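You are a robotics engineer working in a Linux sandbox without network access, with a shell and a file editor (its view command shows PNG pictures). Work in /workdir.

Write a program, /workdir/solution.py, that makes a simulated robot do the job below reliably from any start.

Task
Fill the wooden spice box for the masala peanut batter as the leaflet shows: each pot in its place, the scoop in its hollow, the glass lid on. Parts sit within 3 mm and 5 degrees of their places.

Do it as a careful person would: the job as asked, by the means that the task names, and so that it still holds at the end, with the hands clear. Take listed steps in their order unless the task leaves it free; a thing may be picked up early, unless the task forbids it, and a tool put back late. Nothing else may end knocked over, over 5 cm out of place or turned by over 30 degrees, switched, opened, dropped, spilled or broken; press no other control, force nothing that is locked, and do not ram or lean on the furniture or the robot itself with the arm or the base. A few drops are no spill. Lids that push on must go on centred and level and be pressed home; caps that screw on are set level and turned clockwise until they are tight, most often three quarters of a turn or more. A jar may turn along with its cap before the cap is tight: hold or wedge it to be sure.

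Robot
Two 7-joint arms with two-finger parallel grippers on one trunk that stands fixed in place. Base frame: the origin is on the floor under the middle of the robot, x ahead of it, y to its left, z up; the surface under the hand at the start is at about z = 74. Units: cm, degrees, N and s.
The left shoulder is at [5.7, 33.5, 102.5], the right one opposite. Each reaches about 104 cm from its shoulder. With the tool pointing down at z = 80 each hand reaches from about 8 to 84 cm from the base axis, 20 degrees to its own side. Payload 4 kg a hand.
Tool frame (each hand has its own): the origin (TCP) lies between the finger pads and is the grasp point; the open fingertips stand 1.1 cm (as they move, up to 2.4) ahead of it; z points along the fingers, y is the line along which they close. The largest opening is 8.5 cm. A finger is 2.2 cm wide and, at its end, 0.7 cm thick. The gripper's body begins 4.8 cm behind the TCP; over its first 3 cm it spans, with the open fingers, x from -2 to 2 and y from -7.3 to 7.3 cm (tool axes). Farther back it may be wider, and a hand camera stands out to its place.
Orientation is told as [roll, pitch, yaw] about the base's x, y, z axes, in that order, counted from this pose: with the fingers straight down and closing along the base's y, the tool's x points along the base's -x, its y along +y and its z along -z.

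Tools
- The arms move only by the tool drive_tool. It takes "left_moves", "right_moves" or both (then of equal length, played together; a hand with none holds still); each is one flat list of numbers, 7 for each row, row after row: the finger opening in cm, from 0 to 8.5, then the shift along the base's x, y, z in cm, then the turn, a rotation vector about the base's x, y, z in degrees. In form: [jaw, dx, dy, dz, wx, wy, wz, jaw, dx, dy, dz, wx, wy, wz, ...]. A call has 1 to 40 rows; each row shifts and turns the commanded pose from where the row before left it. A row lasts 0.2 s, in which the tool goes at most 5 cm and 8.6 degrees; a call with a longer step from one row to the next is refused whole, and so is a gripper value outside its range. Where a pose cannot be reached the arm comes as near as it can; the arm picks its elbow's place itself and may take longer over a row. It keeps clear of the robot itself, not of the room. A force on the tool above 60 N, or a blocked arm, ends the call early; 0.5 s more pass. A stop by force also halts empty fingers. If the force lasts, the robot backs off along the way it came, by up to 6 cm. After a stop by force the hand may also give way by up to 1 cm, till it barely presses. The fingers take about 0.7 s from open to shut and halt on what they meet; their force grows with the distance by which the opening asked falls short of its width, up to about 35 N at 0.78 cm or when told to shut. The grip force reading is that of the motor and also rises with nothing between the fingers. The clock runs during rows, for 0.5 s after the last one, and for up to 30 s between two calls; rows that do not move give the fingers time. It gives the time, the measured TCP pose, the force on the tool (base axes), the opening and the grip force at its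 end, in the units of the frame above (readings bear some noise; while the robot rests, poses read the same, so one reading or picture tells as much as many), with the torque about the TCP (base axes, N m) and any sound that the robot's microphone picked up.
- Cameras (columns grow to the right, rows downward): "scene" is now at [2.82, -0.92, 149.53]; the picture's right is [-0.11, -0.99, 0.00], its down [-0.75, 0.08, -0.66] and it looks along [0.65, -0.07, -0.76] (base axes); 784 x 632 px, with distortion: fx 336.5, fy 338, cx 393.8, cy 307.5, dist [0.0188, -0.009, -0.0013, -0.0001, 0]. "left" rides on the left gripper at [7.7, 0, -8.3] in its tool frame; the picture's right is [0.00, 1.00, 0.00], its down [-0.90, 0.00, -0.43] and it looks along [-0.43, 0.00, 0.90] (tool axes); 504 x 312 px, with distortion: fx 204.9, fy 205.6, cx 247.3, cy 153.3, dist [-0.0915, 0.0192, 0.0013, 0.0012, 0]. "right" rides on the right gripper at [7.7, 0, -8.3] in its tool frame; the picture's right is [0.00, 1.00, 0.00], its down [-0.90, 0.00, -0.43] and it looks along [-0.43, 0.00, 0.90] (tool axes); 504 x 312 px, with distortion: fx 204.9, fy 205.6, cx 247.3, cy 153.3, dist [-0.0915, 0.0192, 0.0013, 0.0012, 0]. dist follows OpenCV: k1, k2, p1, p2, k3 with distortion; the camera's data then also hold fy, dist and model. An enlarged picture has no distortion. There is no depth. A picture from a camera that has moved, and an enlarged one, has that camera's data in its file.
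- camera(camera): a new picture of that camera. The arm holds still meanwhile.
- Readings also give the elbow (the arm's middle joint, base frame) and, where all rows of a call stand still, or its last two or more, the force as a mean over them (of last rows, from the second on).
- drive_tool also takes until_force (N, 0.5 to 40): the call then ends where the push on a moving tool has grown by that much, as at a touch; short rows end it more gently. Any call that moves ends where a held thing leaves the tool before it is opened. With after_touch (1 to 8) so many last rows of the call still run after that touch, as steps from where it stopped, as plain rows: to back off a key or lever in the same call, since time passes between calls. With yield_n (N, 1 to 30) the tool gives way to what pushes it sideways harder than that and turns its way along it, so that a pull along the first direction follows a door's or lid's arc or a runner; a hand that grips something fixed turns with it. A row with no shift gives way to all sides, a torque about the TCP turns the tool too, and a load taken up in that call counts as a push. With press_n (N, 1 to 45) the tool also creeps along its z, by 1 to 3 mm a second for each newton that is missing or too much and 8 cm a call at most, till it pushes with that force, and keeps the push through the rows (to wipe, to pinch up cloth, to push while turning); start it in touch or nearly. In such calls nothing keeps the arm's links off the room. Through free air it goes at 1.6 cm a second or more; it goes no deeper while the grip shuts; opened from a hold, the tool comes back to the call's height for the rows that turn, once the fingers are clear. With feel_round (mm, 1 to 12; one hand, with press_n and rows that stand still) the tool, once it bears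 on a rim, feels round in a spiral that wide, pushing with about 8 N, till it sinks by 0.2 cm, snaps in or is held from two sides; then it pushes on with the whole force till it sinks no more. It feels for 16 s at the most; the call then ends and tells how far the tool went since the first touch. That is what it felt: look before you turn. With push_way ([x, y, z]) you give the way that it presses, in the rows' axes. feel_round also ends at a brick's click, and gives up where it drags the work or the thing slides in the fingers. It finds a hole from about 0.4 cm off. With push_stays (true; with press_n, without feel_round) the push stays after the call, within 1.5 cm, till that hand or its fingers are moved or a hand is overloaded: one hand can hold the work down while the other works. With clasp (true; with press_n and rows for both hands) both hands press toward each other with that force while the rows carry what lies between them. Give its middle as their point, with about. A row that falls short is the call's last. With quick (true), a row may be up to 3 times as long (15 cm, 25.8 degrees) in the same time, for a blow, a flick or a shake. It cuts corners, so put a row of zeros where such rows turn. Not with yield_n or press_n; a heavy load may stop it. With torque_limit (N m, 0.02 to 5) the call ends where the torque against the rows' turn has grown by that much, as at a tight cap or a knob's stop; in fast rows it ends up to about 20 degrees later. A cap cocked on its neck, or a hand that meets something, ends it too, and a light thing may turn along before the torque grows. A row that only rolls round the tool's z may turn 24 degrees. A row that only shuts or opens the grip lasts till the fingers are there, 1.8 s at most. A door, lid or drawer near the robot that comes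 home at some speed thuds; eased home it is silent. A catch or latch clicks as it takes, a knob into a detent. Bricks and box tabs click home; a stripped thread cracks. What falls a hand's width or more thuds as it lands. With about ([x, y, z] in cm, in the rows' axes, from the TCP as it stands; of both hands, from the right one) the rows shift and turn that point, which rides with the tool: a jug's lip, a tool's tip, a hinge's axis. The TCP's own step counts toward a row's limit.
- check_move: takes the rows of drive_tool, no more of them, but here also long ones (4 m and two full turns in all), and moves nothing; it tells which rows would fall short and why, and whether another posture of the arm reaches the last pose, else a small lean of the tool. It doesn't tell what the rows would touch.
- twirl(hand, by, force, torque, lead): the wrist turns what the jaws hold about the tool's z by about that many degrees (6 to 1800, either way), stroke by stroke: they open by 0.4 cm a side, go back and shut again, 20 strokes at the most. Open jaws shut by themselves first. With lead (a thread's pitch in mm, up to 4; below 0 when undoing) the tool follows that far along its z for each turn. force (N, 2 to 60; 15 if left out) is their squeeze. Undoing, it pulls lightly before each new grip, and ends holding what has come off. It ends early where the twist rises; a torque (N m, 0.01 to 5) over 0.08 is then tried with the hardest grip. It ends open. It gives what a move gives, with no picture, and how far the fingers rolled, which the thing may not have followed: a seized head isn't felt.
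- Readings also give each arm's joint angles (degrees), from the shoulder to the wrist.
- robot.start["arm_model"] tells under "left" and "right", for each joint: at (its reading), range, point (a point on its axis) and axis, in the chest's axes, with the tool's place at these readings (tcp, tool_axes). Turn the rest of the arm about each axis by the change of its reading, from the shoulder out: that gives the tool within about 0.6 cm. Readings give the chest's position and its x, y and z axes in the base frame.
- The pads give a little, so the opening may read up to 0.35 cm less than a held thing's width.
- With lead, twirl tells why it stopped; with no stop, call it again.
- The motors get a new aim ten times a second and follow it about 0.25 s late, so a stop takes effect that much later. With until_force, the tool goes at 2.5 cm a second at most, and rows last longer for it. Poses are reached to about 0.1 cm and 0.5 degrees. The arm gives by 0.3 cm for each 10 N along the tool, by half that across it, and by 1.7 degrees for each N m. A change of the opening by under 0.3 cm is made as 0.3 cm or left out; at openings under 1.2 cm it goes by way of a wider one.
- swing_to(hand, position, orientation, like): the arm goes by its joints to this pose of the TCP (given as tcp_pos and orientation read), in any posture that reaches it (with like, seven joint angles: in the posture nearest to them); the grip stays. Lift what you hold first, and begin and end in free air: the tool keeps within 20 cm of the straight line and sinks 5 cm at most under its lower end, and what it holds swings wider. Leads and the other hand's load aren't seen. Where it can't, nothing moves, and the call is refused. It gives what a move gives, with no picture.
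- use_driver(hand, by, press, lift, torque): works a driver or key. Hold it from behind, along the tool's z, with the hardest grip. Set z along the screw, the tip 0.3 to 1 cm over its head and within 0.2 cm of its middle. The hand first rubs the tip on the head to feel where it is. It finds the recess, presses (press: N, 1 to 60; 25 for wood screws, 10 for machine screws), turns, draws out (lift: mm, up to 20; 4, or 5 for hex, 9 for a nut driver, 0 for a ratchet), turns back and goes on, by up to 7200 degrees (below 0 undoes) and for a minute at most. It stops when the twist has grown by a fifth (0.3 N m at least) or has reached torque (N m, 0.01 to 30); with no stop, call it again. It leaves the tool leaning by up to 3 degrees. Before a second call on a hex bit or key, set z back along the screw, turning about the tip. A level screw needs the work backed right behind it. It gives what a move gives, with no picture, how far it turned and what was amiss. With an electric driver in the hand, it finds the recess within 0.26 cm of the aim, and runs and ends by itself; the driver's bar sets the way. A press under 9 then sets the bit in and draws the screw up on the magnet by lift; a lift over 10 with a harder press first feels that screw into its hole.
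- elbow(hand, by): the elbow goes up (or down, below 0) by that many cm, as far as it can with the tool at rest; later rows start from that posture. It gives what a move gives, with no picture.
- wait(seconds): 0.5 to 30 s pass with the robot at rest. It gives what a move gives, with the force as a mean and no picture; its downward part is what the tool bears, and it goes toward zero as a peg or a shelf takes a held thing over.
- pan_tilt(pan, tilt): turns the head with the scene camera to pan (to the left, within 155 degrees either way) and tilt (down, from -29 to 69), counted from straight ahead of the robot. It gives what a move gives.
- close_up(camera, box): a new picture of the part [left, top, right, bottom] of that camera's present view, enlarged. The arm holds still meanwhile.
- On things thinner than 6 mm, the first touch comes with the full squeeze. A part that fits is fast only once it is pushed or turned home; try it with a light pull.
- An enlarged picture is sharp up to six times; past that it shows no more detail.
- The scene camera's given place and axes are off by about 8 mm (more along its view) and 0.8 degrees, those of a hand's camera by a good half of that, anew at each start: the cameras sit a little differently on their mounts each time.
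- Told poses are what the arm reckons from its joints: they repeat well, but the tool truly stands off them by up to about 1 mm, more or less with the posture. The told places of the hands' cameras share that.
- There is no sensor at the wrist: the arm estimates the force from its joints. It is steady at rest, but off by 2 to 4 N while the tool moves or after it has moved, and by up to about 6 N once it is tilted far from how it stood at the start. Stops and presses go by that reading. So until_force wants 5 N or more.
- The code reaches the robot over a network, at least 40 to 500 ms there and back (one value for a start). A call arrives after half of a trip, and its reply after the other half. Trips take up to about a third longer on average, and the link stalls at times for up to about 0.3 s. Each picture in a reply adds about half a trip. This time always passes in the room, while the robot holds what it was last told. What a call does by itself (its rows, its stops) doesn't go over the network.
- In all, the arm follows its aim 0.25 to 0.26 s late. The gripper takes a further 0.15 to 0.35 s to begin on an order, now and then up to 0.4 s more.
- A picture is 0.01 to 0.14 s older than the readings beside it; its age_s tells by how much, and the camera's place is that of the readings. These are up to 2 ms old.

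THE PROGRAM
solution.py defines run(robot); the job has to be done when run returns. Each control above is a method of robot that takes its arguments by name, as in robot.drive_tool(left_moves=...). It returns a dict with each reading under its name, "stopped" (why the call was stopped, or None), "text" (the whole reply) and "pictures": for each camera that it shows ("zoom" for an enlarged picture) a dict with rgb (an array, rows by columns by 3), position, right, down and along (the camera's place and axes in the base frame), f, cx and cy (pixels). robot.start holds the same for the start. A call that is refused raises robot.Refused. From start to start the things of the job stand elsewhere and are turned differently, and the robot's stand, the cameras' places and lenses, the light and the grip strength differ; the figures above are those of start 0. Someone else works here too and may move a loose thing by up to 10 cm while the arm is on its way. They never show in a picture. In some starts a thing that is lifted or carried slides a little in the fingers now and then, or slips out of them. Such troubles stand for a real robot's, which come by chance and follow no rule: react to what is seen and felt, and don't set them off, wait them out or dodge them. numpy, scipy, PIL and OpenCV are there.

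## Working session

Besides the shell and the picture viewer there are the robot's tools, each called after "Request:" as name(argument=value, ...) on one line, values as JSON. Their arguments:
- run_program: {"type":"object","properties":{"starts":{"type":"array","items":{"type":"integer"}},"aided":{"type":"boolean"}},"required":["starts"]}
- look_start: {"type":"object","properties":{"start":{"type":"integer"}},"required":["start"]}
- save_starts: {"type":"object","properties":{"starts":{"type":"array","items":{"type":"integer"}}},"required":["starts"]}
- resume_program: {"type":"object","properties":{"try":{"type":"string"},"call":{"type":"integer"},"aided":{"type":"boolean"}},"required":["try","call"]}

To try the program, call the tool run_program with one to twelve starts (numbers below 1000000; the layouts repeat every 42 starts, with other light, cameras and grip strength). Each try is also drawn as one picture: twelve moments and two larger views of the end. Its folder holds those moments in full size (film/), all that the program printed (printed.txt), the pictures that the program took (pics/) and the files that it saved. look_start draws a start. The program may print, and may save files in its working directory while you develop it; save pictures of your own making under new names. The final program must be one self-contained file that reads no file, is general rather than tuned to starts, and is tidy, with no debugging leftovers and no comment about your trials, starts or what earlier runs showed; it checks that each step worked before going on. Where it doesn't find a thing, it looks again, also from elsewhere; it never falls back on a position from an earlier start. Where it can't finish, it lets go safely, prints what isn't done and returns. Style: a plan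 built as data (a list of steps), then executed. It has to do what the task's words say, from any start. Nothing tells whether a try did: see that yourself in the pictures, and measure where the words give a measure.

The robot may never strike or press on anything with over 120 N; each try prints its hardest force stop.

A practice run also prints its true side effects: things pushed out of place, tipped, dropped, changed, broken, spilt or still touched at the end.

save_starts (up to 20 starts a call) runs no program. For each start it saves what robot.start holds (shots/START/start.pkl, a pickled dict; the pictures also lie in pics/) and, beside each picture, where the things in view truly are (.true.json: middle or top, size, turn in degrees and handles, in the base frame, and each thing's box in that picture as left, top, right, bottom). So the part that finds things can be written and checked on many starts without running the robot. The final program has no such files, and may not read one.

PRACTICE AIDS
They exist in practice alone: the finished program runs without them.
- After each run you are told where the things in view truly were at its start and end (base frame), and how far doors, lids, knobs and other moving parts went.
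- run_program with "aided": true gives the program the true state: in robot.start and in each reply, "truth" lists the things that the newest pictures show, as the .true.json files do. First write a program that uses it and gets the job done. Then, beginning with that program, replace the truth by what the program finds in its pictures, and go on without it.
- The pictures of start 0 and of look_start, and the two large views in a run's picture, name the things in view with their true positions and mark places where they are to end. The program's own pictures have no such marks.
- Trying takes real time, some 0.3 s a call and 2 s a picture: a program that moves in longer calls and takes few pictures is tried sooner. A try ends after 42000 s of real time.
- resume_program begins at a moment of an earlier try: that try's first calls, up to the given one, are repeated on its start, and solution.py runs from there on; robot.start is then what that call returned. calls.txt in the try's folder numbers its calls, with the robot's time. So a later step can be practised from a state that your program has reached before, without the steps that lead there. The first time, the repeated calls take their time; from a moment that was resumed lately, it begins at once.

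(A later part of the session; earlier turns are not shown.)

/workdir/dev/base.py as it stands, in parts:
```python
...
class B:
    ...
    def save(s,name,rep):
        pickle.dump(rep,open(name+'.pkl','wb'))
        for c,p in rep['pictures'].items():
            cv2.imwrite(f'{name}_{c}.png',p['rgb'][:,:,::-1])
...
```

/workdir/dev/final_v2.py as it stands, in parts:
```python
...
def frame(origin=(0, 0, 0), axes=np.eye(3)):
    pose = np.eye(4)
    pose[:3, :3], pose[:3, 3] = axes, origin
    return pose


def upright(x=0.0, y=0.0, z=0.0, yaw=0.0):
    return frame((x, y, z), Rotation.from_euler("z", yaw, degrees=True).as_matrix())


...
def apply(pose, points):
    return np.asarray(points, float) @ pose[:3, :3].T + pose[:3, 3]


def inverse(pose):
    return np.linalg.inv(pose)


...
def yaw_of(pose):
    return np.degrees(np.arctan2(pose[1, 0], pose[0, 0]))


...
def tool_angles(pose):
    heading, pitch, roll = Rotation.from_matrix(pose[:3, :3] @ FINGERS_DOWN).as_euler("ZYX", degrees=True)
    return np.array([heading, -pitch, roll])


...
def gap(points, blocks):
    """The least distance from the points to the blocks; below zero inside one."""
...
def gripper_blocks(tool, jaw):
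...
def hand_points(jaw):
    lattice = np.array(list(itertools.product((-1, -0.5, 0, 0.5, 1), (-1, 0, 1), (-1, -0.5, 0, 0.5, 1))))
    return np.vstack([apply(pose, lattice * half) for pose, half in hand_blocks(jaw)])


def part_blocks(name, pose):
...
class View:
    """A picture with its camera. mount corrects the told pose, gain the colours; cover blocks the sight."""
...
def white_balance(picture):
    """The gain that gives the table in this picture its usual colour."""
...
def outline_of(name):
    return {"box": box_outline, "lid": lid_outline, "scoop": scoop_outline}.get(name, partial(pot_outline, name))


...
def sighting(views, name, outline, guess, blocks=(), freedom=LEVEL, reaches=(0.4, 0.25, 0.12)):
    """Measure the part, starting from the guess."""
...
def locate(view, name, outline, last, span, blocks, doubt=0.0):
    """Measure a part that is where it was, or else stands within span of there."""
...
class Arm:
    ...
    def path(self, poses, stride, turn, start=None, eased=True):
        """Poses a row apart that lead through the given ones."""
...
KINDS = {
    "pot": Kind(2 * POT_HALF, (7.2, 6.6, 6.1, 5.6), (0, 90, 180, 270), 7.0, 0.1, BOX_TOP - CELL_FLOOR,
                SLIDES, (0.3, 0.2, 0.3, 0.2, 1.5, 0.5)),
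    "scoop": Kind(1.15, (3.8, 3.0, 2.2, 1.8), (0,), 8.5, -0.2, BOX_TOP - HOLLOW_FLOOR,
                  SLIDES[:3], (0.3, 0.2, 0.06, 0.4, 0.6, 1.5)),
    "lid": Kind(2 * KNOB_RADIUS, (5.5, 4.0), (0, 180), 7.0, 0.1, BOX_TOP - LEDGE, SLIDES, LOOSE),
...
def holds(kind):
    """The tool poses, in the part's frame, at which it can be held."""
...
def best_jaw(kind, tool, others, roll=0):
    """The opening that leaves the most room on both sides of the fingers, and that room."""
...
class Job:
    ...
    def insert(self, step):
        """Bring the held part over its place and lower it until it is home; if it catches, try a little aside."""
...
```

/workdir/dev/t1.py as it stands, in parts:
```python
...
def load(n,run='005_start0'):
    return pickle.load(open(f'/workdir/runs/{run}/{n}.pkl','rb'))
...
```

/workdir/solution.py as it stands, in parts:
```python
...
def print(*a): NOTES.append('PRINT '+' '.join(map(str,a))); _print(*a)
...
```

```bash
cd /workdir; grep -n "^def grasps" -B60 -A45 solution.py
```

```text
1055-# ---------------------------------------------------------------- choosing a grasp
1056-
1057-# width: what the fingers close on; jaws: openings to come in with, the best first;
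1058-# turns: the turns about z that leave the part as it was; hover: how far over its grasp the hand looks;
1059-# room: the least that the fingers need beside them; depth: how deep it goes into its place;
1060-# slides: the ways it may have slid in the fingers, in the tool frame; play: how far it may be off those.
1061-Kind = namedtuple("Kind", "width jaws turns hover room depth slides play")
1062-SLIDES = [nudge((x, 0, z + 1, 0, pitch, 0)) @ frame((0, 0, -1)) for x, z, pitch in (
1063-    (0, 0, 0), (0.6, 0, 0), (-0.6, 0, 0), (0, 0.7, 0), (0, 0, 12), (0, 0, -12), (0, 0, 26), (0, 0, -26))]
1064-KINDS = {
1065-    "pot": Kind(2 * POT_HALF, (7.2, 6.6, 6.1, 5.6), (0, 90, 180, 270), 7.0, 0.1, BOX_TOP - CELL_FLOOR,
1066-                SLIDES, (0.3, 0.2, 0.3, 0.2, 1.5, 0.5)),
1067-    "scoop": Kind(1.15, (3.8, 3.0, 2.2, 1.8), (0,), 8.5, -0.2, BOX_TOP - HOLLOW_FLOOR,
1068-                  SLIDES[:3], (0.3, 0.2, 0.06, 0.4, 0.6, 1.5)),
1069-    "lid": Kind(2 * KNOB_RADIUS, (5.5, 4.0), (0, 180), 7.0, 0.1, BOX_TOP - LEDGE, SLIDES, LOOSE),
1070-}
1071-CARRY_Z = TABLE_Z + 8.3
1072-# Where the hands meet to pass on a part, from how far the second one comes in, and where it grips the scoop.
1073-MEETING, APPROACH, SECOND_GRIP = (60, -12, 93), 11.0, 4.0
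1074-# How far the fingers may be rolled against the part's sides; askew, they turn it square as they close.
1075-SQUARE, ASKEW = (0,), (-24, -12, 12, 24)
1076-# part is the part's pose once gripped, hold the tool's pose in that frame, turn the part's turn in its place.
1077-Grasp = namedtuple("Grasp", "cost arm name part hold jaw turn")
1078-
1079-
1080-def holds(kind):
1081-    """The tool poses, in the part's frame, at which it can be held."""
1082-    headings, tilts, lowest, middle = {
1083-        "pot": ((0,), range(0, 51, 5), POT_HEIGHT - 2.05, (0, 0, POT_HEIGHT - 0.8)),
1084-        "scoop": ((0, 180), range(0, 36, 5), 0.7, (-0.4, 0, 1.2)),
1085-        "lid": (range(0, 180, 15), range(5, 36, 5), LID_RIM + 0.3, (0, 0, KNOB_TOP - 0.6)),
1086-    }[kind]
1087-    for heading, tilt in itertools.product(headings, tilts):
1088-        axes = tool_axes(heading, tilt)
1089-        tip_height = lowest + 1.1 * abs(axes[2, 0])
1090-        to_tip = (tip_height - middle[2]) / axes[2, 2]
1091-        yield frame(middle + (to_tip - fingertip(KINDS[kind].width)) * axes[:, 2], axes)
1092-
1093-
1094-def carried(part):
1095-    """The part's pose at the height at which it passes over everything else."""
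1096-    return raised(part, CARRY_Z - part[2, 3])
1097-
1098-
1099-def route(kind, hold, part, goal):
1100-    """The tool's poses from over the part to its goal."""
1101-    return [part @ upright(z=KINDS[kind].hover) @ hold, part @ hold, carried(part) @ hold,
1102-            carried(goal) @ hold, goal @ hold]
1103-
1104-
1105-def best_jaw(kind, tool, others, roll=0):
1106-    """The opening that leaves the most room on both sides of the fingers, and that room."""
1107-    others = [b for b in others if np.linalg.norm(b.pose[:3, 3] - tool[:3, 3]) < 16 + b.half.max()]
1108-    choices = []
1109-    for jaw in KINDS[kind].jaws:
1110-        room = min(gap(apply(tool, hand_points(jaw)), others), (jaw - KINDS[kind].width * (1 + abs(roll) / 100)) / 2)
1111-        choices.append((round(room, 1), jaw))
1112-    return max(choices)
1113-
1114-
1115:def grasps(arms, name, pose, goal, others, rolls=SQUARE):
1116-    """The ways in which one arm can take the part from its pose to the goal, the easiest first."""
1117-    kind, found = kind_of(name), []
1118-    floor = block(upright(*pose[:2, 3], corners_of(part_blocks(name, pose))[:, 2].min()), (-20, -20, -9), (20, 20, 0))
1119-    for side, hold, roll in itertools.product(KINDS[kind].turns, holds(kind), rolls):
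1120-        pads = hold @ frame((0, 0, fingertip(KINDS[kind].width) - 0.8))
1121-        part, room = pose @ upright(yaw=side) @ pads @ nudge((0, 0, 0, roll, 0, 0)) @ inverse(pads), None
1122-        for arm in arms:
1123-            taking = max(map(arm.strain, route(kind, hold, part, goal)[:3]))
1124-            for turn in KINDS[kind].turns if taking < 1 else ():
1125-                poses = route(kind, hold, part, goal @ upright(yaw=turn))
1126-                putting = max(map(arm.strain, poses[3:]))
1127-                if putting >= 1:
1128-                    continue
1129-                between = arm.strain_along(poses[2:4])
1130-                if room is None:
1131-                    room, jaw = best_jaw(kind, part @ hold, others + [floor] * (roll != 0), roll)
1132-                if between < 1.3 and room >= KINDS[kind].room:
1133-                    swing = abs(arm.state_of(poses[3])[3] - arm.state_of(poses[2])[3])
1134-                    cost = (taking ** 2 + putting ** 2 + 0.5 * between ** 2 + 2.5 * max(0, 0.9 - room) ** 2
1135-                            + ((tool_angles(hold)[1] - 18) / 40) ** 2 + swing / 900 + abs(roll) / 40)
1136-                    found.append(Grasp(cost, arm, name, part, hold, jaw, turn))
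1137-    return sorted(found, key=lambda grasp: grasp.cost)
1138-
1139-
1140-def meetings(giver, taker, name, part):
1141-    """The ways to pass on a part, given in the giver's tool frame, the easiest first.
1142-
1143-    Each is the giver's pose and the hold by which the taker gets the part from its top.
1144-    """
1145-    kind = KINDS[kind_of(name)]
1146-    jaw = kind.width + 1.5
1147-    hand, points = hand_blocks(jaw), hand_points(jaw)
1148-    tops = [upright(SECOND_GRIP * (name == "scoop"), yaw=turn) @ hold
1149-            for turn, hold in itertools.product(kind.turns, holds(kind_of(name))) if tool_angles(hold)[1] < 36]
1150-    tops = [hold for hold in tops if all(
1151-        min(gap(apply(tool, points), hand), gap(apply(inverse(tool), points), hand)) > 0.35
1152-        for tool in (backed(part @ hold, by) for by in (0, 2.5, 5)))]
1153-
1154-    def cost(arm, pose):
1155-        from_own_side, from_above, camera_up = pose[1, 2] * arm.sign < -0.3, pose[2, 2] < 0.1, -0.3 < pose[2, 0] < 0.95
1156-        if from_own_side and from_above and camera_up and arm.strain(pose) < 0.8:
1157-            return arm.strain_along(arm.staged(backed(pose, APPROACH)) + [pose])
1158-        return 9.0
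1159-
1160-    found = []
```

```bash
cd /workdir/runs; n=$(grep -n "met something" 027_start37/notes.txt | head -1 | cut -d: -f1); sed -n $((n+4)),$((n+50))p 027_start37/notes.txt | cut -c1-200 | grep -v "merit scoop"; python - <<'E'
import pickle
L=pickle.load(open('027_start37/log.pkl','rb'))
for i in (53,54,55,56,57): print(i,L[i]['tag'],{k:v for k,v in L[i]['truth']['black'].items() if k in('middle','turn','turn_deg','turned')} or L[i]['truth']['black'])
E
grep -n "^def hand_points" -B32 -A16 ../solution.py
```

```text
155 PIC 55 right black examine
      merit black 1.94 [60.86, 22.69, 74.4, -0.0, -0.0, 56.09]
      merit black 1.95 [60.95, 21.84, 77.0, 0.0, -0.0, 56.11]
      merit black 0.84 [47.22, 10.47, 79.6, 0.0, 0.0, -0.68]
      merit black 1.43 [61.04, 21.0, 79.6, 0.0, -0.0, 56.11]
      merit black 0.84 [47.22, 10.47, 79.6, 0.0, 0.0, -0.68]
156 drive r 6 move<examine 293.7 [57.15, 18.09, 89.59] [0.2, 15.0, -134.7] E [-10.1, 127.4] w 8.47 0.1 F [1.1, 0.2, 2.6]  
157 PIC 56 zoom black examine
158 drive r 6 move<examine 296.0 [47.86, 23.22, 89.28] [-0.1, 25.0, -126.7] E [-10.62, 132.39] w 8.47 0.1 F [1.5, -0.6, 2.2]  
159 PIC 57 zoom black examine
160 drive r 6 move<examine 298.2 [50.8, 11.69, 89.51] [-0.1, 20.2, -134.8] E [-15.99, 135.41] w 8.47 0.1 F [1.2, 1.9, 1.3]  
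161 PIC 58 zoom black examine
162 drive r 6 move<examine 300.5 [62.39, 8.83, 89.21] [0.0, 25.0, -143.1] E [-16.59, 132.39] w 8.47 0.2 F [1.2, 1.2, 1.4]  
163 PIC 59 zoom black examine
      merit black 1.42 [60.9, 22.59, 74.77, 0.0, 0.0, 55.96]
      merit black 1.41 [60.9, 22.59, 74.77, 0.0, 0.0, 55.92]
      merit black 1.41 [60.9, 22.59, 74.77, 0.0, 0.0, 55.93]
      merit black 1.42 [60.9, 22.59, 74.77, 0.0, 0.0, 55.96]
165 drive r 7 move<reach_for 307.3 [60.56, 22.1, 87.13] [0.0, 24.7, -124.4] E [-11.08, 125.3] w 6.6 0.0 F [1.9, -0.1, 1.4]  
166 PIC 60 right black reach_for
      merit black 1.94 [60.89, 22.63, 74.8, 0.0, 0.0, 56.01]
      merit orange 1.54 [71.19, 14.65, 74.8, -0.0, 0.0, 89.95]
      merit orange 1.55 [71.19, 14.67, 74.8, -0.0, -0.0, 0.24]
      merit orange 1.51 [71.19, 14.65, 74.8, -0.0, 0.0, 90.11]
168 drive r 2 move<reach_for 310.1 [60.6, 22.21, 87.09] [0.0, 24.7, -123.9] E [-11.09, 125.09] w 6.6 0.0 F [1.7, 0.6, 1.1]  
169 drive r 16 feel<descend<take 314.0 [60.62, 22.2, 80.07] [0.0, 24.7, -123.9] E [-10.08, 122.21] w 6.6 0.0 F [2.0, 0.8, 3.6]  
170 PIC 61 right black take
      merit black 1.98 [60.94, 22.63, 74.8, 0.0, 0.0, 55.92]
171 drive r 3 set_jaw<take 316.3 [60.62, 22.19, 80.1] [-0.2, 25.2, -124.0] E [-10.3, 122.29] w 4.8 39.3 F [2.1, 0.4, 2.4]  
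172 drive r 7 move<take 318.4 [60.64, 22.21, 87.65] [0.1, 24.8, -123.9] E [-11.21, 125.31] w 4.8 38.9 F [0.7, 0.8, -0.6]  
173 drive r 18 move<insert 322.7 [72.23, -20.8, 87.62] [0.2, 25.2, -92.9] E [-41.6, 122.81] w 4.8 39.5 F [1.6, 1.7, 1.2]  
174 PIC 62 right black align<insert
175 PIC 63 zoom black measure_hold<align<insert
      fit black measure_hold<align<insert [72.24, -20.26, 82.37, -0.16, -0.12, 86.97] d[-0.02, -0.0, 0.01, -0.0, 0.22, -0.04] 0.88 15
      fit outline track_box<align<insert [70.82, -13.4, 74.02, -0.13, -0.03, -2.85] d[0.01, 0.01, -0.05, -0.13, -0.03, 0.02] 0.86 105
      fit outline track_box<align<insert [70.82, -13.4, 74.02, -0.13, -0.03, -2.85] d[0.01, 0.01, -0.05, -0.13, -0.03, 0.02] 0.86 105
176 drive r 2 move<insert 324.8 [72.34, -20.77, 87.49] [0.2, 25.2, -92.9] E [-41.59, 122.7] w 4.8 39.4 F [1.1, 2.6, 0.7]  
177 drive r 10 feel<insert 327.5 [72.32, -20.78, 83.17] [0.1, 25.2, -92.5] E [-42.01, 120.71] w 4.8 39.3 F [0.9, 1.0, 1.2]  
178 PIC 64 right black align<insert
179 PIC 65 zoom black measure_hold<align<insert
      fit black measure_hold<align<insert [72.32, -20.25, 77.9, -0.13, -0.01, 87.37] d[-0.01, 0.0, -0.02, -0.0, 0.06, -0.04] 0.82 14
      fit outline track_box<align<insert [70.82, -13.38, 74.0, -0.09, -0.04, -2.86] d[0.0, 0.02, -0.01, -0.09, -0.04, -0.01] 0.84 80
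      fit outline track_box<align<insert [70.82, -13.38, 74.0, -0.09, -0.04, -2.86] d[0.0, 0.02, -0.01, -0.09, -0.04, -0.01] 0.83 79
53 is_home {'name': 'black pepper pot', 'centre': [63.1, 18.0, 77.3], 'size': [4.8, 4.8, 5.0], 'yaw': 145.0, 'tilt': 0, 'foot_top_z': [74.8, 79.8]}
54 reach_for {'name': 'black pepper pot', 'centre': [63.1, 18.0, 77.3], 'size': [4.8, 4.8, 5.0], 'yaw': 145.0, 'tilt': 0, 'foot_top_z': [74.8, 79.8]}
55 examine {'name': 'black pepper pot', 'centre': [60.9, 22.7, 77.3], 'size': [4.8, 4.8, 5.0], 'yaw': 146.0, 'tilt': 0, 'foot_top_z': [74.8, 79.8]}
56 examine {'name': 'black pepper pot', 'centre': [60.9, 22.7, 77.3], 'size': [4.8, 4.8, 5.0], 'yaw': 146.0, 'tilt': 0, 'foot_top_z': [74.8, 79.8]}
57 examine {'name': 'black pepper pot', 'centre': [60.9, 22.7, 77.3], 'size': [4.8, 4.8, 5.0], 'yaw': 146.0, 'tilt': 0, 'foot_top_z': [74.8, 79.8]}
153-def gap(points, blocks):
154-    """The least distance from the points to the blocks; below zero inside one."""
155-    least = 99.0
156-    for pose, half in blocks:
157-        out = np.abs((points - pose[:3, 3]) @ pose[:3, :3]) - half
158-        least = min(least, (np.linalg.norm(np.maximum(out, 0), axis=1) + np.minimum(out.max(1), 0)).min())
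159-    return least
160-
161-
162-def fingertip(jaw):
163-    """How far the fingertips stand ahead of the TCP: their linkage swings on an arc."""
164-    return np.sqrt(5.75 ** 2 - (jaw / 2 - 0.55) ** 2) - 3.3
165-
166-
167-def gripper_blocks(tool, jaw):
168-    tip, side = fingertip(jaw), jaw / 2
169-    blocks = [block(tool, (-4, -4.5, -16), (4, 4.5, -6.6))]
170-    for s in (-1, 1):
171-        blocks += [block(tool, (-1.1, s * side, tip - 3.75), (1.1, s * (side + 0.75), tip)),
172-                   block(tool, (-0.8, s * side, tip - 4.2), (0.8, s * (side + 1.4), tip - 1.5)),
173-                   block(tool, (-1.6, s * side, -6), (1.6, s * (side + 3.05), tip - 4.1)),
174-                   block(tool, (-2, 0, -7.8), (2, s * max(side + 3.05, 6.5), -6))]
175-    return blocks
176-
177-
178-def hand_blocks(jaw):
179-    """The gripper with its inner links and its camera, in the tool frame."""
180-    tool, side = np.eye(4), jaw / 2
181-    return gripper_blocks(tool, jaw) + [block(tool, (-2, -side - 1, -6), (2, side + 1, fingertip(jaw) - 5.2)),
182-                                        block(tool, (4, -5, -12), (10.5, 5, -7.3))]
183-
184-
185:def hand_points(jaw):
186-    lattice = np.array(list(itertools.product((-1, -0.5, 0, 0.5, 1), (-1, 0, 1), (-1, -0.5, 0, 0.5, 1))))
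187-    return np.vstack([apply(pose, lattice * half) for pose, half in hand_blocks(jaw)])
188-
189-
190-def part_blocks(name, pose):
191-    if name == "box":
192-        return [block(pose, (-x, -y, 0), (x, y, top)) for (x, y), top in ((BOX_HALF, LEDGE), (BLOCK_HALF, BOX_TOP))]
193-    if name == "scoop":
194-        return [block(pose, (-SCOOP_HALF, -BOWL_RADIUS, 0), (BOWL_AT + BOWL_RADIUS, BOWL_RADIUS, SCOOP_HEIGHT)),
195-                block(pose, (BOWL_AT, -0.7, 0), (SCOOP_HALF, 0.7, SCOOP_HEIGHT))]
196-    if name == "lid":
197-        x, y = BOX_HALF
198-        return [block(pose, (-KNOB_RADIUS, -KNOB_RADIUS, LID_RIM), (KNOB_RADIUS, KNOB_RADIUS, KNOB_TOP))] + [
199-            wall for s in (-1, 1) for wall in (block(pose, (s * x, -y, 0), (s * (x - LID_WALL), y, LID_RIM)),
200-                                               block(pose, (-x, s * y, 0), (x, s * (y - LID_WALL), LID_RIM)))]
201-    return [block(pose, (-POT_HALF, -POT_HALF, 0), (POT_HALF, POT_HALF, POT_HEIGHT))]
```

```bash
cd /workdir; cat > solution.py <<'E'
from PIL import Image
def run(robot):
    s=robot.start
    print(s["text"][:1500])
    r=robot.camera(camera="right"); Image.fromarray(r["pictures"]["right"]["rgb"]).save("probe_right.png")
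    for t in r.get("truth",[]): print(t["name"],t.get("centre"),t.get("yaw"),t.get("tilt"))
    r=robot.camera(camera="scene")
    r=robot.wait(seconds=1.0); print(r["right_force"])
E
awk 'NR>=74 && NR<=92' runs/026_start235/calls.txt | tr '\n' ';'
```

```text
74 153.4 s drive_tool;75 153.6 s camera;76 154.0 s check_move;77 155.1 s drive_tool;78 158.8 s drive_tool;79 160.1 s drive_tool;80 162.2 s drive_tool;81 165.8 s drive_tool;82 168.1 s swing_to;83 172.8 s drive_tool;84 173.0 s camera;85 175.3 s drive_tool;86 175.6 s close_up;87 177.6 s drive_tool;88 177.8 s close_up;89 179.8 s drive_tool;90 180.0 s close_up;91 182.0 s drive_tool;92 182.2 s close_up;
```

Request:
resume_program(try="026_start170", call=184, aided=true)

```text
start 170: the program ran to its end; ended at 347 s after 3 calls; force stops 0; side effects: spice chaat is still touched; picture: runs/028_start170/film.png
truly, at the start (base frame, cm): wooden spice box middle [72.1, -18.4, 75.6], turned -89.0 degrees; red chilli pot middle [63.9, 7.3, 77.3], turned -174.0 degrees; white salt pot middle [54.9, -19.3, 76.5], turned -84.0 degrees; green mint pot middle [57.7, -43.6, 77.3], turned 42.0 degrees; blue cumin pot middle [60.1, 20.9, 77.3], turned -177.0 degrees; yellow turmeric pot middle [57.4, -54.5, 77.3], turned -95.0 degrees; black pepper pot middle [71.7, 37.3, 76.5], turned 42.0 degrees; pink rock salt pot middle [54.9, -27.3, 76.5], turned 97.0 degrees; purple carom pot middle [78.2, 21.2, 77.3], turned -60.0 degrees; orange chaat pot middle [72.7, 11.0, 77.3], turned -92.0 degrees; wooden scoop middle [58.1, 2.9, 75.6], turned -90.0 degrees; glass lid middle [74.0, -46.5, 78.0], turned -2.0 degrees; spice tray middle [69.7, 11.0, 74.7], turned -90.0 degrees; lid tray middle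 [69.6, -46.4, 74.7], turned -92.0 degrees
truly, at the end (base frame, cm): wooden spice box middle [72.1, -18.4, 75.6], turned -89.0 degrees; red chilli pot middle [80.5, -11.4, 77.1], turned -178.0 degrees; white salt pot middle [80.7, -18.2, 77.1], turned -179.0 degrees; blue cumin pot middle [73.8, -11.6, 77.1], turned -178.0 degrees; yellow turmeric pot middle [73.9, -18.3, 77.1], turned -88.0 degrees; black pepper pot middle [75.2, 4.7, 77.3], turned 0.0 degrees; pink rock salt pot middle [54.9, -27.3, 76.5], turned 97.0 degrees; purple carom pot middle [78.2, 21.2, 77.3], turned -60.0 degrees; orange chaat pot middle [72.8, 11.2, 77.3], turned -92.0 degrees; wooden scoop middle [58.1, 2.9, 75.6], turned -90.0 degrees; glass lid middle [74.0, -46.5, 78.0], turned -2.0 degrees; spice tray middle [69.7, 11.0, 74.7], turned -90.0 degrees; spice box leaflet middle [102.4, -20.6, 87.3], turned -91.0 degrees
clock: 344.1
left_tcp_pos: [36.01, 46.03, 104.02]
left_orientation: [0.0, 5.0, -155.1]
left_force: [-1.4, 2.0, -2.1]
left_moment: [-0.31, -0.14, 0.19]
left_gripper_width: 5.52
left_gripper_force: 0.0
left_joint angles: [-27.7, 0.3, -4.2, 107.7, 0.2, 67.1, -1.4]
left_elbow: [5.92, 33.61, 144.59]
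right_tcp_pos: [74.79, 4.61, 81.11]
right_orientation: [-0.3, 25.5, 179.8]
right_force: [-0.7, 1.7, 0.9]
right_moment: [-0.38, 0.0, -0.04]
right_gripper_width: 6.64
right_gripper_force: 0.1
right_joint angles: [32.9, 64.2, -2.9, 47.9, 22.0, 48.2, -45.7]
right_elbow: [38.12, -12.9, 120.78]
right joints allow a turn about the tool's z of: [150.0, -230.0]
chest position: [-0.0, 0.01, 102.47]
chest axes: [[1.0, 0.0, 0.0001], [0.0, 1.0, 0.0], [-0.0001, 0.0, 1.0]]
head pan, tilt: [-6.5, 45.8]
stopped in row 16 (right hand): the force on the tool changed by as much as was asked; the commanded pose now lies on the row's line, as far along as the tool got
wooden spice box [72.1, -18.4, 75.6] -89.0 0
red chilli pot [80.5, -11.4, 77.1] -178.0 0
white salt pot [80.7, -18.2, 77.1] -179.0 0
green mint pot [80.9, -25.0, 77.1] 1.0 0
blue cumin pot [73.8, -11.6, 77.1] -178.0 0
yellow turmeric pot [73.9, -18.3, 77.1] -88.0 0
black pepper pot [75.2, 4.7, 77.3] 0.0 0
pink rock salt pot [54.9, -27.3, 76.5] 97.0 0
purple carom pot [78.2, 21.2, 77.3] -60.0 0
orange chaat pot [72.8, 11.1, 77.3] -92.0 0
wooden scoop [58.1, 2.9, 75.6] -90.0 0
glass lid [74.0, -46.5, 78.0] -2.0 0
spice tray [69.7, 11.0, 74.7] -90.0 0
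spice box leaflet [102.4, -20.6, 87.3] -91.0 0
[0.6, 1.9, 1.0]
```

```bash
cd /workdir; ls runs/028_start170 runs/028_start170/pics; grep -n "def observe" -A32 dev/final_v2.py; grep -n "def blocks" -A14 dev/final_v2.py
```

```text
runs/028_start170:
calls.txt
film
film.png
pics
printed.txt
probe_right.png
solution.py

runs/028_start170/pics:
219_right.json
219_right.png
220_scene.json
220_scene.png
1240:    def observe(self, view, name):
1241-        """Measure a thing and its neighbours in a hand camera's picture; says whether it was there."""
1242-        pose = locate(view, name, self.outline(name), self.loose[name], 14, self.screens(name))
1243-        if pose is None:
1244-            return False
1245-        self.update(name, pose)
1246-        if name == "scoop":
1247-            self.rims = rims_beside(view, pose)
1248-        for other, near in self.loose.items():
1249-            if other not in (name, "box", "lid") and apart(near, pose) < 14:
1250-                near = locate(view, other, self.outline(other), near, 4, self.screens(other), 0.4)
1251-                if near is not None:
1252-                    self.update(other, near)
1253-        return True
1254-
1255-    def update(self, name, pose):
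1256-        """Keep a new pose, counted from any side of the part; a toppled part's top still points the same way."""
1257-        if name in self.lies:
1258-            sides = [upright(yaw=turn) for turn in KINDS[kind_of(name)].turns]
1259-            self.lies[name] = min(sides, key=lambda side: turn_between(pose @ side, self.loose[name])) @ self.lies[name]
1260-        self.loose[name] = pose
1261-
1262-    def examine(self, name):
1263-        """Measure a part from several sides with a hand camera, and forget the place if it isn't there."""
1264-        last, views = self.loose[name], []
1265-        middle = np.array([*last[:2, 3], TABLE_Z + 4])
1266-        arm = min(self.arms, key=lambda one: one.viewpoint(middle, 30)[0])
1267-        self.clear_for(arm)
1268-        arm.jaw = 8.5
1269-        arm.move(arm.viewpoint(middle, 30)[1])
1270-        first = arm.look()
1271-        pose = locate_roughly(first, name, last, self.screens(name))
1272-        if pose is not None:
208:def blocks_of(parts, *but):
209-    return [one for name, pose in parts.items() if name not in but for one in part_blocks(name, pose)]
210-
211-
212-def seat(step):
213-    """Where a step's part belongs, in the box's frame."""
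214-    if step.kind == "pot":
215-        return upright(CELL_MIDDLE + step.cell[0] * CELL_PITCH, step.cell[1] * CELL_PITCH, CELL_FLOOR)
216-    if step.kind == "scoop":
217-        return upright(HOLLOW_MIDDLE, 0, HOLLOW_FLOOR, -90)
218-    return upright(z=LEDGE)
219-
220-
221-# ---------------------------------------------------------------- colours
222-
--
1193:    def blocks(self, *but):
1194-        """The shapes of all things but the named ones."""
1195-        boxed = self.seated if "box" in self.loose and "box" not in but else {}
1196-        return blocks_of({**self.loose, **{name: self.box @ pose for name, pose in boxed.items()}}, *but) + self.rims
1197-
1198-    def screens(self, name):
1199-        """What may hide a thing from a camera."""
1200-        return self.blocks(name) if name != "lid" else []
1201-
1202-    def outline(self, name):
1203-        if name == "box":
1204-            return assembly({"box": np.eye(4), **self.seated})
1205-        return assembly({name: self.lies[name]}) if name in self.lies else outline_of(name)
1206-
1207-    def clear_for(self, arm=None):
```

View /workdir/runs/028_start170/probe_right.png

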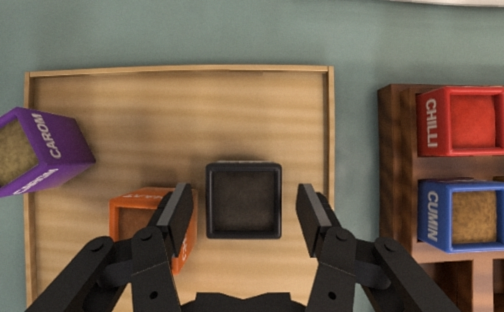

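```bash
cd /workdir; cp dev/final_v2.py solution.py; grep -n "^class View" -A75 solution.py; grep -n "^def locate" -B45 -A30 solution.py | sed -n 1,130p; grep -n "def look" -A16 solution.py; cat runs/026_start170/pics/214_right.json
```

```text
278:class View:
279-    """A picture with its camera. mount corrects the told pose, gain the colours; cover blocks the sight."""
280-
281-    def __init__(self, picture, mount=np.eye(4), gain=1.0, cover=()):
282-        axes = np.stack([picture["right"], picture["down"], picture["along"]], 1)
283-        self.told = frame(picture["position"], axes)
284-        self.pose = self.told @ mount
285-        self.focal = np.array([picture["f"], picture.get("fy", picture["f"])])
286-        self.centre = np.array([picture["cx"], picture["cy"]]) - 0.5
287-        self.dist = np.array(picture.get("dist", np.zeros(5)), float)
288-        self.rgb = (picture["rgb"] * gain).astype(np.float32)
289-        self.rgb /= exposure(self.rgb)
290-        self.size = np.array(self.rgb.shape[1::-1])
291-        self.cover = list(cover)
292-        self.tones = {}
293-
294-    @property
295-    def eye(self):
296-        return self.pose[:3, 3]
297-
298-    def project(self, points, pose=None):
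299-        pose = self.pose if pose is None else pose
300-        local = (np.asarray(points, float) - pose[:3, 3]) @ pose[:3, :3]
301-        depth = np.maximum(local[..., 2], 0.5)
302-        x, y = local[..., 0] / depth, local[..., 1] / depth
303-        k1, k2, p1, p2, _ = self.dist
304-        r2 = np.minimum(x * x + y * y, 4.0)
305-        radial = 1 + k1 * r2 + k2 * r2 * r2
306-        bent = np.stack([x * radial + 2 * p1 * x * y + p2 * (r2 + 2 * x * x),
307-                         y * radial + p1 * (r2 + 2 * y * y) + 2 * p2 * x * y], -1)
308-        return bent * self.focal + self.centre
309-
310-    def scale(self, points):
311-        """Pixels per cm at the points."""
312-        return self.focal[0] / np.maximum((points - self.eye) @ self.pose[:3, 2], 0.5)
313-
314-    def inside(self, pixels, margin=1.0):
315-        return ((pixels >= margin) & (pixels <= self.size - 1 - margin)).all(-1)
316-
317-    def sees(self, points, blocks=()):
318-        return (self.inside(self.project(points)) & ~hidden(self.eye, points, self.cover, -0.15)
319-                & ~hidden(self.eye, points, blocks, 0.1))
320-
321-    def tone(self, name):
322-        """How much each pixel looks like that tone."""
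323-        if name not in self.tones:
324-            self.tones[name] = cv2.GaussianBlur(likeness(self.rgb, name), (0, 0), 0.8)
325-        return self.tones[name]
326-
327-    def sample(self, pixels, image=None):
328-        image = self.rgb if image is None else image
329-        flat = pixels.reshape(-1, pixels.shape[-2], 2).astype(np.float32)
330-        values = cv2.remap(image, flat, None, cv2.INTER_LINEAR, borderMode=cv2.BORDER_REPLICATE)
331-        return values.reshape(pixels.shape[:-1] + image.shape[2:])
332-
333-
334-def white_balance(picture):
335-    """The gain that gives the table in this picture its usual colour."""
336-    view = View(picture)
337-    pixels = view.project(grid((48, 100), (-70, 70), 0.7, TABLE_Z))
338-    colours = view.sample(pixels[view.inside(pixels)][None], picture["rgb"])[0] + 1.0
339-    red, blue = np.log(colours[:, [0, 2]] / colours[:, [1]]).T
340-    table = (red < -0.02) & (red > -0.4) & (blue > -0.2) & (blue < 0.12) & (colours[:, 1] > 70)
341-    return TABLE_RGB / np.median(colours[table], 0) if table.sum() > 100 else np.ones(3)
342-
343-
344-# ---------------------------------------------------------------- the parts' outlines
345-
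346-# An outline is a function of the eye's place that gives short straight pieces, all in the part's
347-# frame: their ends, the way out of the surface they bound, and that surface's tone or sort.
348-Edges = namedtuple("Edges", "ends out sort")
349-# A convex body: the hull of the points, rounded off by the radius.
350-Body = namedtuple("Body", "points radius tone")
351-
352-
353-def pieces(start, end, out, sort, length=1.0, trim=0.15):
693-    return None if abs(table - tray) < max(0.2, wood) else TABLE_Z + TRAY_FLOOR * (tray > table)
694-
695-
696-def rims_beside(view, scoop):
697-    """The rims of trays that are in the fingers' way beside a scoop that lies on the table."""
698-    ground, rims = upright(*scoop[:2, 3], TABLE_Z, yaw_of(scoop)), []
699-    for side in (-1, 1) if scoop[2, 3] < TABLE_Z + TRAY_FLOOR / 2 else ():
700-        spots = grid((-1.8, 1.0), (1.6, 4.0), 0.1, TRAY_RIM) * (1, side, 1)
701-        on_tray = (view.sample(view.project(apply(ground, spots)), view.tone("tray")) > 0.5).sum(1) > 5
702-        if on_tray.any():
703-            y = spots[on_tray.argmax(), 0, 1]
704-            rims.append(block(ground, (-1.8, y, 0), (1.0, y + 3 * side, TRAY_RIM)))
705-    return rims
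706-
707-
708-def sighting(views, name, outline, guess, blocks=(), freedom=LEVEL, reaches=(0.4, 0.25, 0.12)):
709-    """Measure the part, starting from the guess."""
710-    found = fit(views, outline, guess, freedom, reaches, blocks)
711-    if freedom is LEVEL and lean_of(guess) < 1 and name not in ("box", "lid"):
712-        floor = floor_under(views[0], name, found.pose, blocks)
713-        if floor is not None and abs(floor - found.pose[2, 3]) < 2.0:
714-            ray = apply(found.pose, (0, 0, CLUES[kind_of(name)].height)) - views[0].eye
715-            standing = frame(ray * (floor - found.pose[2, 3]) / ray[2]) @ found.pose
716-            found = fit(views, outline, standing, FLAT, reaches, blocks)
717-    parted = weight = 0.0
718-    for view in views:
719-        edges = outline(apply(inverse(found.pose), view.eye))
720-        seen = view.sees(apply(found.pose, edges.ends.mean(1) + 0.2 * edges.out), blocks)
721-        parted += parting(view, some(edges, seen), found.pose, np.zeros((1, 3)))[0]
722-        weight += max(seen.sum(), len(seen) / 2, 1)
723-    within_reach = TABLE_X[0] < found.pose[0, 3] < TABLE_X[1]
724-    return Sighting(found.pose, within_reach * (parted / weight + found.support * min(1, found.count / 10)))
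725-
726-
727-def proven(name, sightings, doubt=0.0):
728-    """The pose of the best sighting, if its merit proves it in spite of the doubt."""
729-    best = max(sightings, key=lambda one: one.merit, default=None)
730-    return best.pose if best and best.merit - doubt >= CLUES[kind_of(name)].proof else None
731-
732-
733-def around(pose, span):
734-    """The area of the table within span of the pose."""
735-    return np.clip(pose[:2, 3:] + (-span, span), *np.transpose([TABLE_X, TABLE_Y])[:, :, None])
736-
737-
738:def locate(view, name, outline, last, span, blocks, doubt=0.0):
739-    """Measure a part that is where it was, or else stands within span of there."""
740-    seen = [sighting([view], name, outline, last, blocks)]
741-    if proven(name, seen, 0.6) is None:
742-        seen += [sighting([view], name, outline, guess, blocks)
743-                 for guess in search(view, name, outline, around(last, span), last[2, 3])]
744-    return proven(name, seen, doubt)
745-
746-
747-# ---------------------------------------------------------------- measuring a part that has fallen
748-
749-def turned(height, angles):
750-    """Poses turned by rolls, pitches and yaws about a point at that height."""
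751-    return [frame((0, 0, height), axes) @ frame((0, 0, -height))
752-            for axes in Rotation.from_euler("xyz", list(angles), degrees=True).as_matrix()]
753-
754-
755-# The ways in which a part can rest, as its pose in the frame that it would have if it stood upright there.
756-LIES = {
757-    "pot": turned(POT_HEIGHT / 2, [(0, 0, 0), (90, 0, 0), (-90, 0, 0), (0, 90, 0), (0, -90, 0), (180, 0, 0)]),
758-    "scoop": turned(SCOOP_HEIGHT / 2, [(0, 0, 0), (90, 0, 0), (-90, 0, 0), (180, 0, 0)]),
759-    "lid": [np.eye(4)],
760-}
761-# The ways in which it may lean on other things.
762-LEANS = {
763-    "pot": turned(POT_HEIGHT / 2, itertools.product(range(-45, 45, 15), range(-45, 46, 15), range(-45, 45, 15))),
764-    "scoop": turned(SCOOP_HEIGHT / 2, itertools.product(range(-45, 91, 45), range(-30, 31, 10), (-8, 0, 8, 180))),
765-    "lid": turned(KNOB_TOP, itertools.product(range(-16, 17, 8), range(-16, 17, 8),
766-                                              [*range(-12, 13, 4), *range(78, 103, 4)])),
767-}
768-
769-
770-def label_signs(view, colour, pose):
771-    """The label runs round the upper part of a pot's walls."""
772-    total = 0.0
773-    for side in (0, 90, 180, 270):
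774-        wall = pose @ upright(yaw=side)
775-        band, face = (apply(wall, grid(heights, (-1.3, 1.3), 0.1, POT_HALF)[..., ::-1])
776-                      for heights in ((3.5, 4.3), (1.5, 4.6)))
777-        facing = unit(view.eye - band.mean((0, 1))) @ wall[:3, 0]
778-        in_sight = view.sees(band[::13, 4]).all() and view.sample(view.project(face), view.tone(colour)).mean() > 0.15
779-        if facing > 0.3 and in_sight:
780-            light = np.log(view.sample(view.project(band)).mean(2) + 20)
781-            total += facing * (min(np.abs(light[2:] - light[:-2]).mean(), 0.25) - 0.03) / 0.06
782-    return total
783-
784-
785-def opening_signs(view, pose):
786-    """A shadow runs round the spice in a pot's opening; a plain bottom shows none."""
787-    steps = []
788-    for side in (0, 90, 180, 270):
789-        band = apply(pose @ upright(yaw=side), grid((1.2, 2.1), (-1.3, 1.3), 0.05, POT_HEIGHT - 0.3))
790-        light = np.log(view.sample(view.project(band)).mean(0) + 20)
791-        steps.append(np.linalg.norm(light[4:] - light[:-4], axis=1).max())
792-    return np.clip((sorted(steps)[1] - 0.17) / 0.15, -0.7, 0.7)
793-
794-
795-def top_signs(view, name, pose):
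796-    """How well a picture bears out that the part's top is where the pose has it; below zero it speaks against it."""
797-    facing = unit(view.eye - apply(pose, (0, 0, CLUES[kind_of(name)].height))) @ pose[:3, 2]
798-    if name == "lid":
799-        return 0.0
800-    if name == "scoop":
801-        spots = [(BOWL_AT, 0, SCOOP_HEIGHT)] + [(x, 0, SCOOP_HEIGHT / 2) for x in range(-2, 5)]
802-        bowl, *handle = view.sample(view.project(apply(pose, spots))[None])[0, :, 0] + 10
803-        return (facing > 0.5) * np.clip(np.log(np.median(handle) / bowl) / 0.25 - 1, -1, 1)
804-    return label_signs(view, name, pose) + (facing > 0.5) * opening_signs(view, pose)
805-
806-
807:def locate_roughly(view, name, last, blocks):
808-    """The likeliest level pose of a part that has come down near the last one, on the table or on other things."""
809-    outline = outline_of(name)
810-    guesses = [guess for z in (0, 2.6, 5.2) for guess in search(view, name, outline, around(last, 14), LOOSE_Z + z)]
811-    best = max((sighting([view], name, outline, guess, blocks, FLAT) for guess in [levelled(last), *guesses]),
812-               key=lambda one: one.merit)
813-    return best.pose if best.merit > 0.2 else None
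814-
815-
816:def locate_fallen(views, name, rough, eye, blocks):
817-    """Measure a part that was roughly seen from the eye; it may lean any way and lie on any side."""
818-    kind, outline = kind_of(name), outline_of(name)
819-    measure = partial(sighting, views, name, outline, blocks=blocks, freedom=ANY_WAY, reaches=(0.6, 0.4, 0.25, 0.12))
820-    ray = rough[:3, 3] - eye
821-    level = max((measure(frame(ray * by / ray[2]) @ rough, freedom=ANY_HEIGHT, reaches=(1.2, 0.8, 0.5, 0.25, 0.12))
822-                 for by in (-2.6, -1.3, 0, 1.3, 2.6)), key=lambda one: one.merit)
1045:    def look(self, around=None):
1046-        """A picture from the hand camera, enlarged on the given points if there are any."""
1047-        if around is None:
1048-            picture = self.robot.camera(camera=self.side)["pictures"][self.side]
1049-        else:
1050-            pixels = self.lens.project(around, self.pose @ self.camera @ self.mount)
1051-            picture = enlarged(self.robot, self.side, pixels, self.lens.size)
1052-        return View(picture, self.mount, self.gain, gripper_blocks(self.pose, self.width))
1053-
1054-
1055-# ---------------------------------------------------------------- choosing a grasp
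1056-
1057-# width: what the fingers close on; jaws: openings to come in with, the best first;
1058-# turns: the turns about z that leave the part as it was; hover: how far over its grasp the hand looks;
1059-# room: the least that the fingers need beside them; depth: how deep it goes into its place;
1060-# slides: the ways it may have slid in the fingers, in the tool frame; play: how far it may be off those.
1061-Kind = namedtuple("Kind", "width jaws turns hover room depth slides play")
{"position": [78.17, 4.66, 98.01], "right": [-0.0028, -1.0, -0.0011], "down": [-1.0, 0.0028, 0.0034], "along": [-0.0034, 0.0011, -1.0], "f": 204.9, "cx": 247.3, "cy": 153.3, "fy": 205.6, "dist": [-0.0915, 0.0192, 0.0013, 0.0012, 0], "model": "radial", "age_s": 0.041}
```

```bash
cd /workdir; grep -n "class Arm" -A40 solution.py | head -70; cat > /tmp/t170.py <<'E'
import sys,json; sys.path.insert(0,'/workdir/dev')
import numpy as np
from PIL import Image
from final_v2 import *
def load(p):
    d=json.load(open(p+'.json')); d['rgb']=np.array(Image.open(p+'.png').convert('RGB')); return d
D='/workdir/runs/026_start170/pics/'
axes=np.array([[0,1,0],[-0.9026,0,-0.4305],[-0.4305,0,0.9026]]).T
cam=frame((7.7,0,-8.3),axes)
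gain=white_balance(load(D+'012_left'))
black=upright(75.2,4.7,74.8,0); orange=upright(72.7,11.0,74.8,-2)
def six(p): return None if p is None else (np.round(p[:3,3],2).tolist(), round(yaw_of(p),1))
for n,w in (('208_right',7.2),('211_right',7.2),('214_right',6.6),('238_right',6.6),('262_right',6.1)):
    pic=load(D+n); v=View(pic); tool=v.told@inverse(cam)
    v=View(pic,gain=white_balance(pic),cover=gripper_blocks(tool,w))
    b=locate(v,'black',outline_of('black'),black,14,part_blocks('orange',orange))
    s=sighting([v],'orange',outline_of('orange'),orange,part_blocks('black',black))
    o=locate(v,'orange',outline_of('orange'),orange,4,part_blocks('black',black),0.4)
    print(n,six(b),six(s.pose),round(s.merit,2),six(o))
for hold in holds('pot'):
    if round(tool_angles(hold)[1])==25:
        for side in (0,90,180,270):
            tool=black@upright(yaw=side)@hold
            print(side,np.round(tool[:3,3],2),best_jaw('pot',tool,part_blocks('orange',orange)),[round(gap(apply(tool,hand_points(j)),part_blocks('orange',orange)),2) for j in KINDS['pot'].jaws])
E
python /tmp/t170.py
```

```text
893:class Arm:
894-    """One arm. pose is what it last read, aim what it was last commanded as far as that is known."""
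895-
896-    def __init__(self, robot, side, wall):
897-        self.robot, self.side, self.wall, self.reading = robot, side, wall, robot.start
898-        self.sign = 1 if side == "left" else -1
899-        model = robot.start["arm_model"][side]
900-        chest = frame(robot.start["chest position"], np.array(robot.start["chest axes"]).T)
901-        shoulder, elbow, wrist = (np.array(model["point"][i]) for i in (1, 3, 5))
902-        self.shoulder = apply(chest, shoulder)
903-        self.links = [np.linalg.norm(v) for v in (elbow - shoulder, wrist - elbow, model["tcp"] - wrist)]
904-        self.rest = frame(REST[side], tool_axes(25 * self.sign, 5))
905-        self.lens = View(robot.start["pictures"][side])
906-        self.gain = white_balance(robot.start["pictures"][side])
907-        self.camera = inverse(self.pose) @ self.lens.told
908-        self.mount = np.eye(4)
909-        self.aim, self.jaw = self.pose, 8.5
910-
911-    @property
912-    def pose(self):
913-        turn = Rotation.from_euler("xyz", self.reading[self.side + "_orientation"], degrees=True)
914-        return frame(self.reading[self.side + "_tcp_pos"], turn.as_matrix() @ TOOL_AT_ZERO)
915-
916-    @property
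917-    def width(self):
918-        return self.reading[self.side + "_gripper_width"]
919-
920-    def grips(self, width):
921-        """Whether the fingers are shut on something that wide."""
922-        return -0.4 < self.width - width < 0.55 and self.width > self.jaw + 0.4
923-
924-    def strain(self, pose):
925-        """How awkward a pose is with the elbow up: 0 is easy, 1 or more is out of bounds."""
926-        upper, fore, hand = self.links
927-        wrist = pose[:3, 3] - hand * pose[:3, 2]
928-        span, leftmost = wrist - self.shoulder, max(wrist[1] + 7, pose[1, 3] + (HAND_CORNERS @ pose[1, :3]).max())
929-        length = np.linalg.norm(span)
930-        if not 30 < length < upper + fore - 0.5 or leftmost > self.wall:
931-            return 9.0
932-        line, level = span / length, unit(np.cross((0, 0, 1), span))
933-        foot = (upper ** 2 - fore ** 2 + length ** 2) / (2 * length)
208_right ([75.02, 4.77, 74.8], np.float64(-0.3)) ([72.67, 11.31, 74.8], np.float64(-0.8)) 1.46 ([72.67, 11.31, 74.8], np.float64(-0.8))
211_right ([75.06, 4.76, 74.8], np.float64(-0.2)) ([72.37, 11.58, 73.69], np.float64(-1.9)) 1.84 ([72.37, 11.58, 73.69], np.float64(-1.9))
214_right ([75.36, 4.84, 74.8], np.float64(-0.1)) ([72.99, 11.02, 74.8], np.float64(-3.0)) 0.89 None
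238_right ([75.39, 4.87, 74.8], np.float64(-0.1)) ([73.11, 11.16, 74.8], np.float64(-3.5)) 1.32 None
262_right ([74.96, 4.73, 74.8], np.float64(-0.2)) ([72.75, 11.04, 74.8], np.float64(-3.1)) 1.7 ([72.75, 11.04, 74.8], np.float64(-3.1))
0 [74.66  4.7  80.16] (np.float64(-0.2), 6.6) [np.float64(-0.51), np.float64(-0.21), np.float64(-0.32), np.float64(-0.35)]
90 [75.2   4.16 80.16] (1.2, 7.2) [np.float64(2.81), np.float64(2.73), np.float64(2.67), np.float64(2.61)]
180 [75.74  4.7  80.16] (np.float64(0.2), 5.6) [np.float64(-0.5), np.float64(-0.21), np.float64(0.02), np.float64(0.16)]
270 [75.2   5.24 80.16] (1.2, 7.2) [np.float64(2.13), np.float64(2.04), np.float64(1.96), np.float64(1.9)]
```

```bash
cd /workdir; cat > solution.py <<'E'
from PIL import Image
def run(robot):
    s=robot.start
    print([ (k,s[k]) for k in ("right_tcp_pos","right_orientation","right_gripper_width","stopped")])
    r=robot.camera(camera="right"); Image.fromarray(r["pictures"]["right"]["rgb"]).save("probe_right.png")
    for t in r.get("truth",[]): print(t["name"],t.get("centre"),t.get("yaw"),t.get("tilt"))
E
```

```text
(no output)
```

Request:
resume_program(try="026_start235", call=78, aided=true)

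```text
start 235: the program ran to its end; ended at 159 s after 1 calls; force stops 0; side effects: spice mint is still touched; picture: runs/029_start235/film.png
truly, at the start (base frame, cm): wooden spice box middle [72.1, -18.4, 75.6], turned -92.0 degrees; red chilli pot middle [77.4, 7.2, 77.3], turned -6.0 degrees; white salt pot middle [70.9, 1.2, 77.3], turned -90.0 degrees; green mint pot middle [53.9, -21.3, 76.5], turned 120.0 degrees; blue cumin pot middle [73.6, 16.4, 77.3], turned -166.0 degrees; yellow turmeric pot middle [62.0, -63.6, 76.5], turned -67.0 degrees; black pepper pot middle [64.9, 17.3, 77.3], turned 173.0 degrees; pink rock salt pot middle [57.6, -46.6, 77.3], turned -87.0 degrees; purple carom pot middle [56.3, 1.1, 77.3], turned 127.0 degrees; orange chaat pot middle [71.2, 9.6, 77.3], turned -95.0 degrees; wooden scoop middle [70.3, 34.4, 74.8], turned 58.0 degrees; glass lid middle [74.0, -46.2, 78.0], turned 1.0 degrees; spice tray middle [68.2, 9.7, 74.7], turned -93.0 degrees
truly, at the end (base frame, cm): wooden spice box middle [72.1, -18.4, 75.6], turned -92.0 degrees; red chilli pot middle [81.0, -11.8, 77.1], turned -2.0 degrees; white salt pot middle [80.7, -18.6, 77.1], turned -92.0 degrees; green mint pot middle [55.1, -18.5, 76.6], turned 120.0 degrees; blue cumin pot middle [73.6, 16.4, 77.3], turned -166.0 degrees; black pepper pot middle [64.9, 17.3, 77.3], turned 173.0 degrees; pink rock salt pot middle [57.6, -46.6, 77.3], turned -87.0 degrees; purple carom pot middle [56.3, 1.1, 77.3], turned 127.0 degrees; orange chaat pot middle [71.2, 9.6, 77.3], turned -95.0 degrees; wooden scoop middle [70.3, 34.4, 74.8], turned 58.0 degrees; glass lid middle [74.0, -46.2, 78.0], turned 1.0 degrees; lid tray middle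 [69.6, -46.3, 74.7], turned -89.0 degrees; spice tray middle [68.2, 9.7, 74.7], turned -93.0 degrees
[('right_tcp_pos', [53.72, -20.96, 80.81]), ('right_orientation', [-0.2, 19.9, 120.1]), ('right_gripper_width', 7.2), ('stopped', "stopped in row 15 (right hand): the force on the tool changed by as much as was asked; the commanded pose now lies on the row's line, as far along as the tool got")]
wooden spice box [72.1, -18.4, 75.6] -92.0 0
red chilli pot [81.0, -11.8, 77.1] -2.0 0
white salt pot [80.7, -18.6, 77.1] -92.0 0
green mint pot [55.1, -18.5, 76.6] 120.0 2
blue cumin pot [73.6, 16.4, 77.3] -166.0 0
yellow turmeric pot [62.0, -63.6, 76.5] -67.0 0
black pepper pot [64.9, 17.3, 77.3] 173.0 0
pink rock salt pot [57.6, -46.6, 77.3] -87.0 0
purple carom pot [56.3, 1.1, 77.3] 127.0 0
orange chaat pot [71.2, 9.6, 77.3] -95.0 0
wooden scoop [70.3, 34.4, 74.8] 58.0 0
glass lid [74.0, -46.2, 78.0] 1.0 0
lid tray [69.6, -46.3, 74.7] -89.0 0
spice tray [68.2, 9.7, 74.7] -93.0 0
```

```bash
cd /workdir; cp dev/final_v2.py solution.py; ls runs | tail -3; grep -n "^def floor_under" -A22 solution.py
```

```text
027_start37
028_start170
029_start235
685:def floor_under(view, name, pose, blocks):
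686-    """The height of the table or of a tray's floor, if the colours round the part's foot show one of them."""
687-    half = (SCOOP_HALF, 1.0) if name == "scoop" else (POT_HALF, POT_HALF)
688-    ring = apply(pose, edges_of(rectangle((0, 0), np.add(half, 0.5), 0.0, 1, "", 0.7)).ends.mean(1))
689-    pixels = view.project(ring[view.sees(ring, [*blocks, *part_blocks(name, pose)])])
690-    if len(pixels) < 4:
691-        return None
692-    table, tray, wood = (view.sample(pixels[None], view.tone(tone)).mean() for tone in ("table", "tray", "wood"))
693-    return None if abs(table - tray) < max(0.2, wood) else TABLE_Z + TRAY_FLOOR * (tray > table)
694-
695-
696-def rims_beside(view, scoop):
697-    """The rims of trays that are in the fingers' way beside a scoop that lies on the table."""
698-    ground, rims = upright(*scoop[:2, 3], TABLE_Z, yaw_of(scoop)), []
699-    for side in (-1, 1) if scoop[2, 3] < TABLE_Z + TRAY_FLOOR / 2 else ():
700-        spots = grid((-1.8, 1.0), (1.6, 4.0), 0.1, TRAY_RIM) * (1, side, 1)
701-        on_tray = (view.sample(view.project(apply(ground, spots)), view.tone("tray")) > 0.5).sum(1) > 5
702-        if on_tray.any():
703-            y = spots[on_tray.argmax(), 0, 1]
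704-            rims.append(block(ground, (-1.8, y, 0), (1.0, y + 3 * side, TRAY_RIM)))
705-    return rims
706-
707-
```

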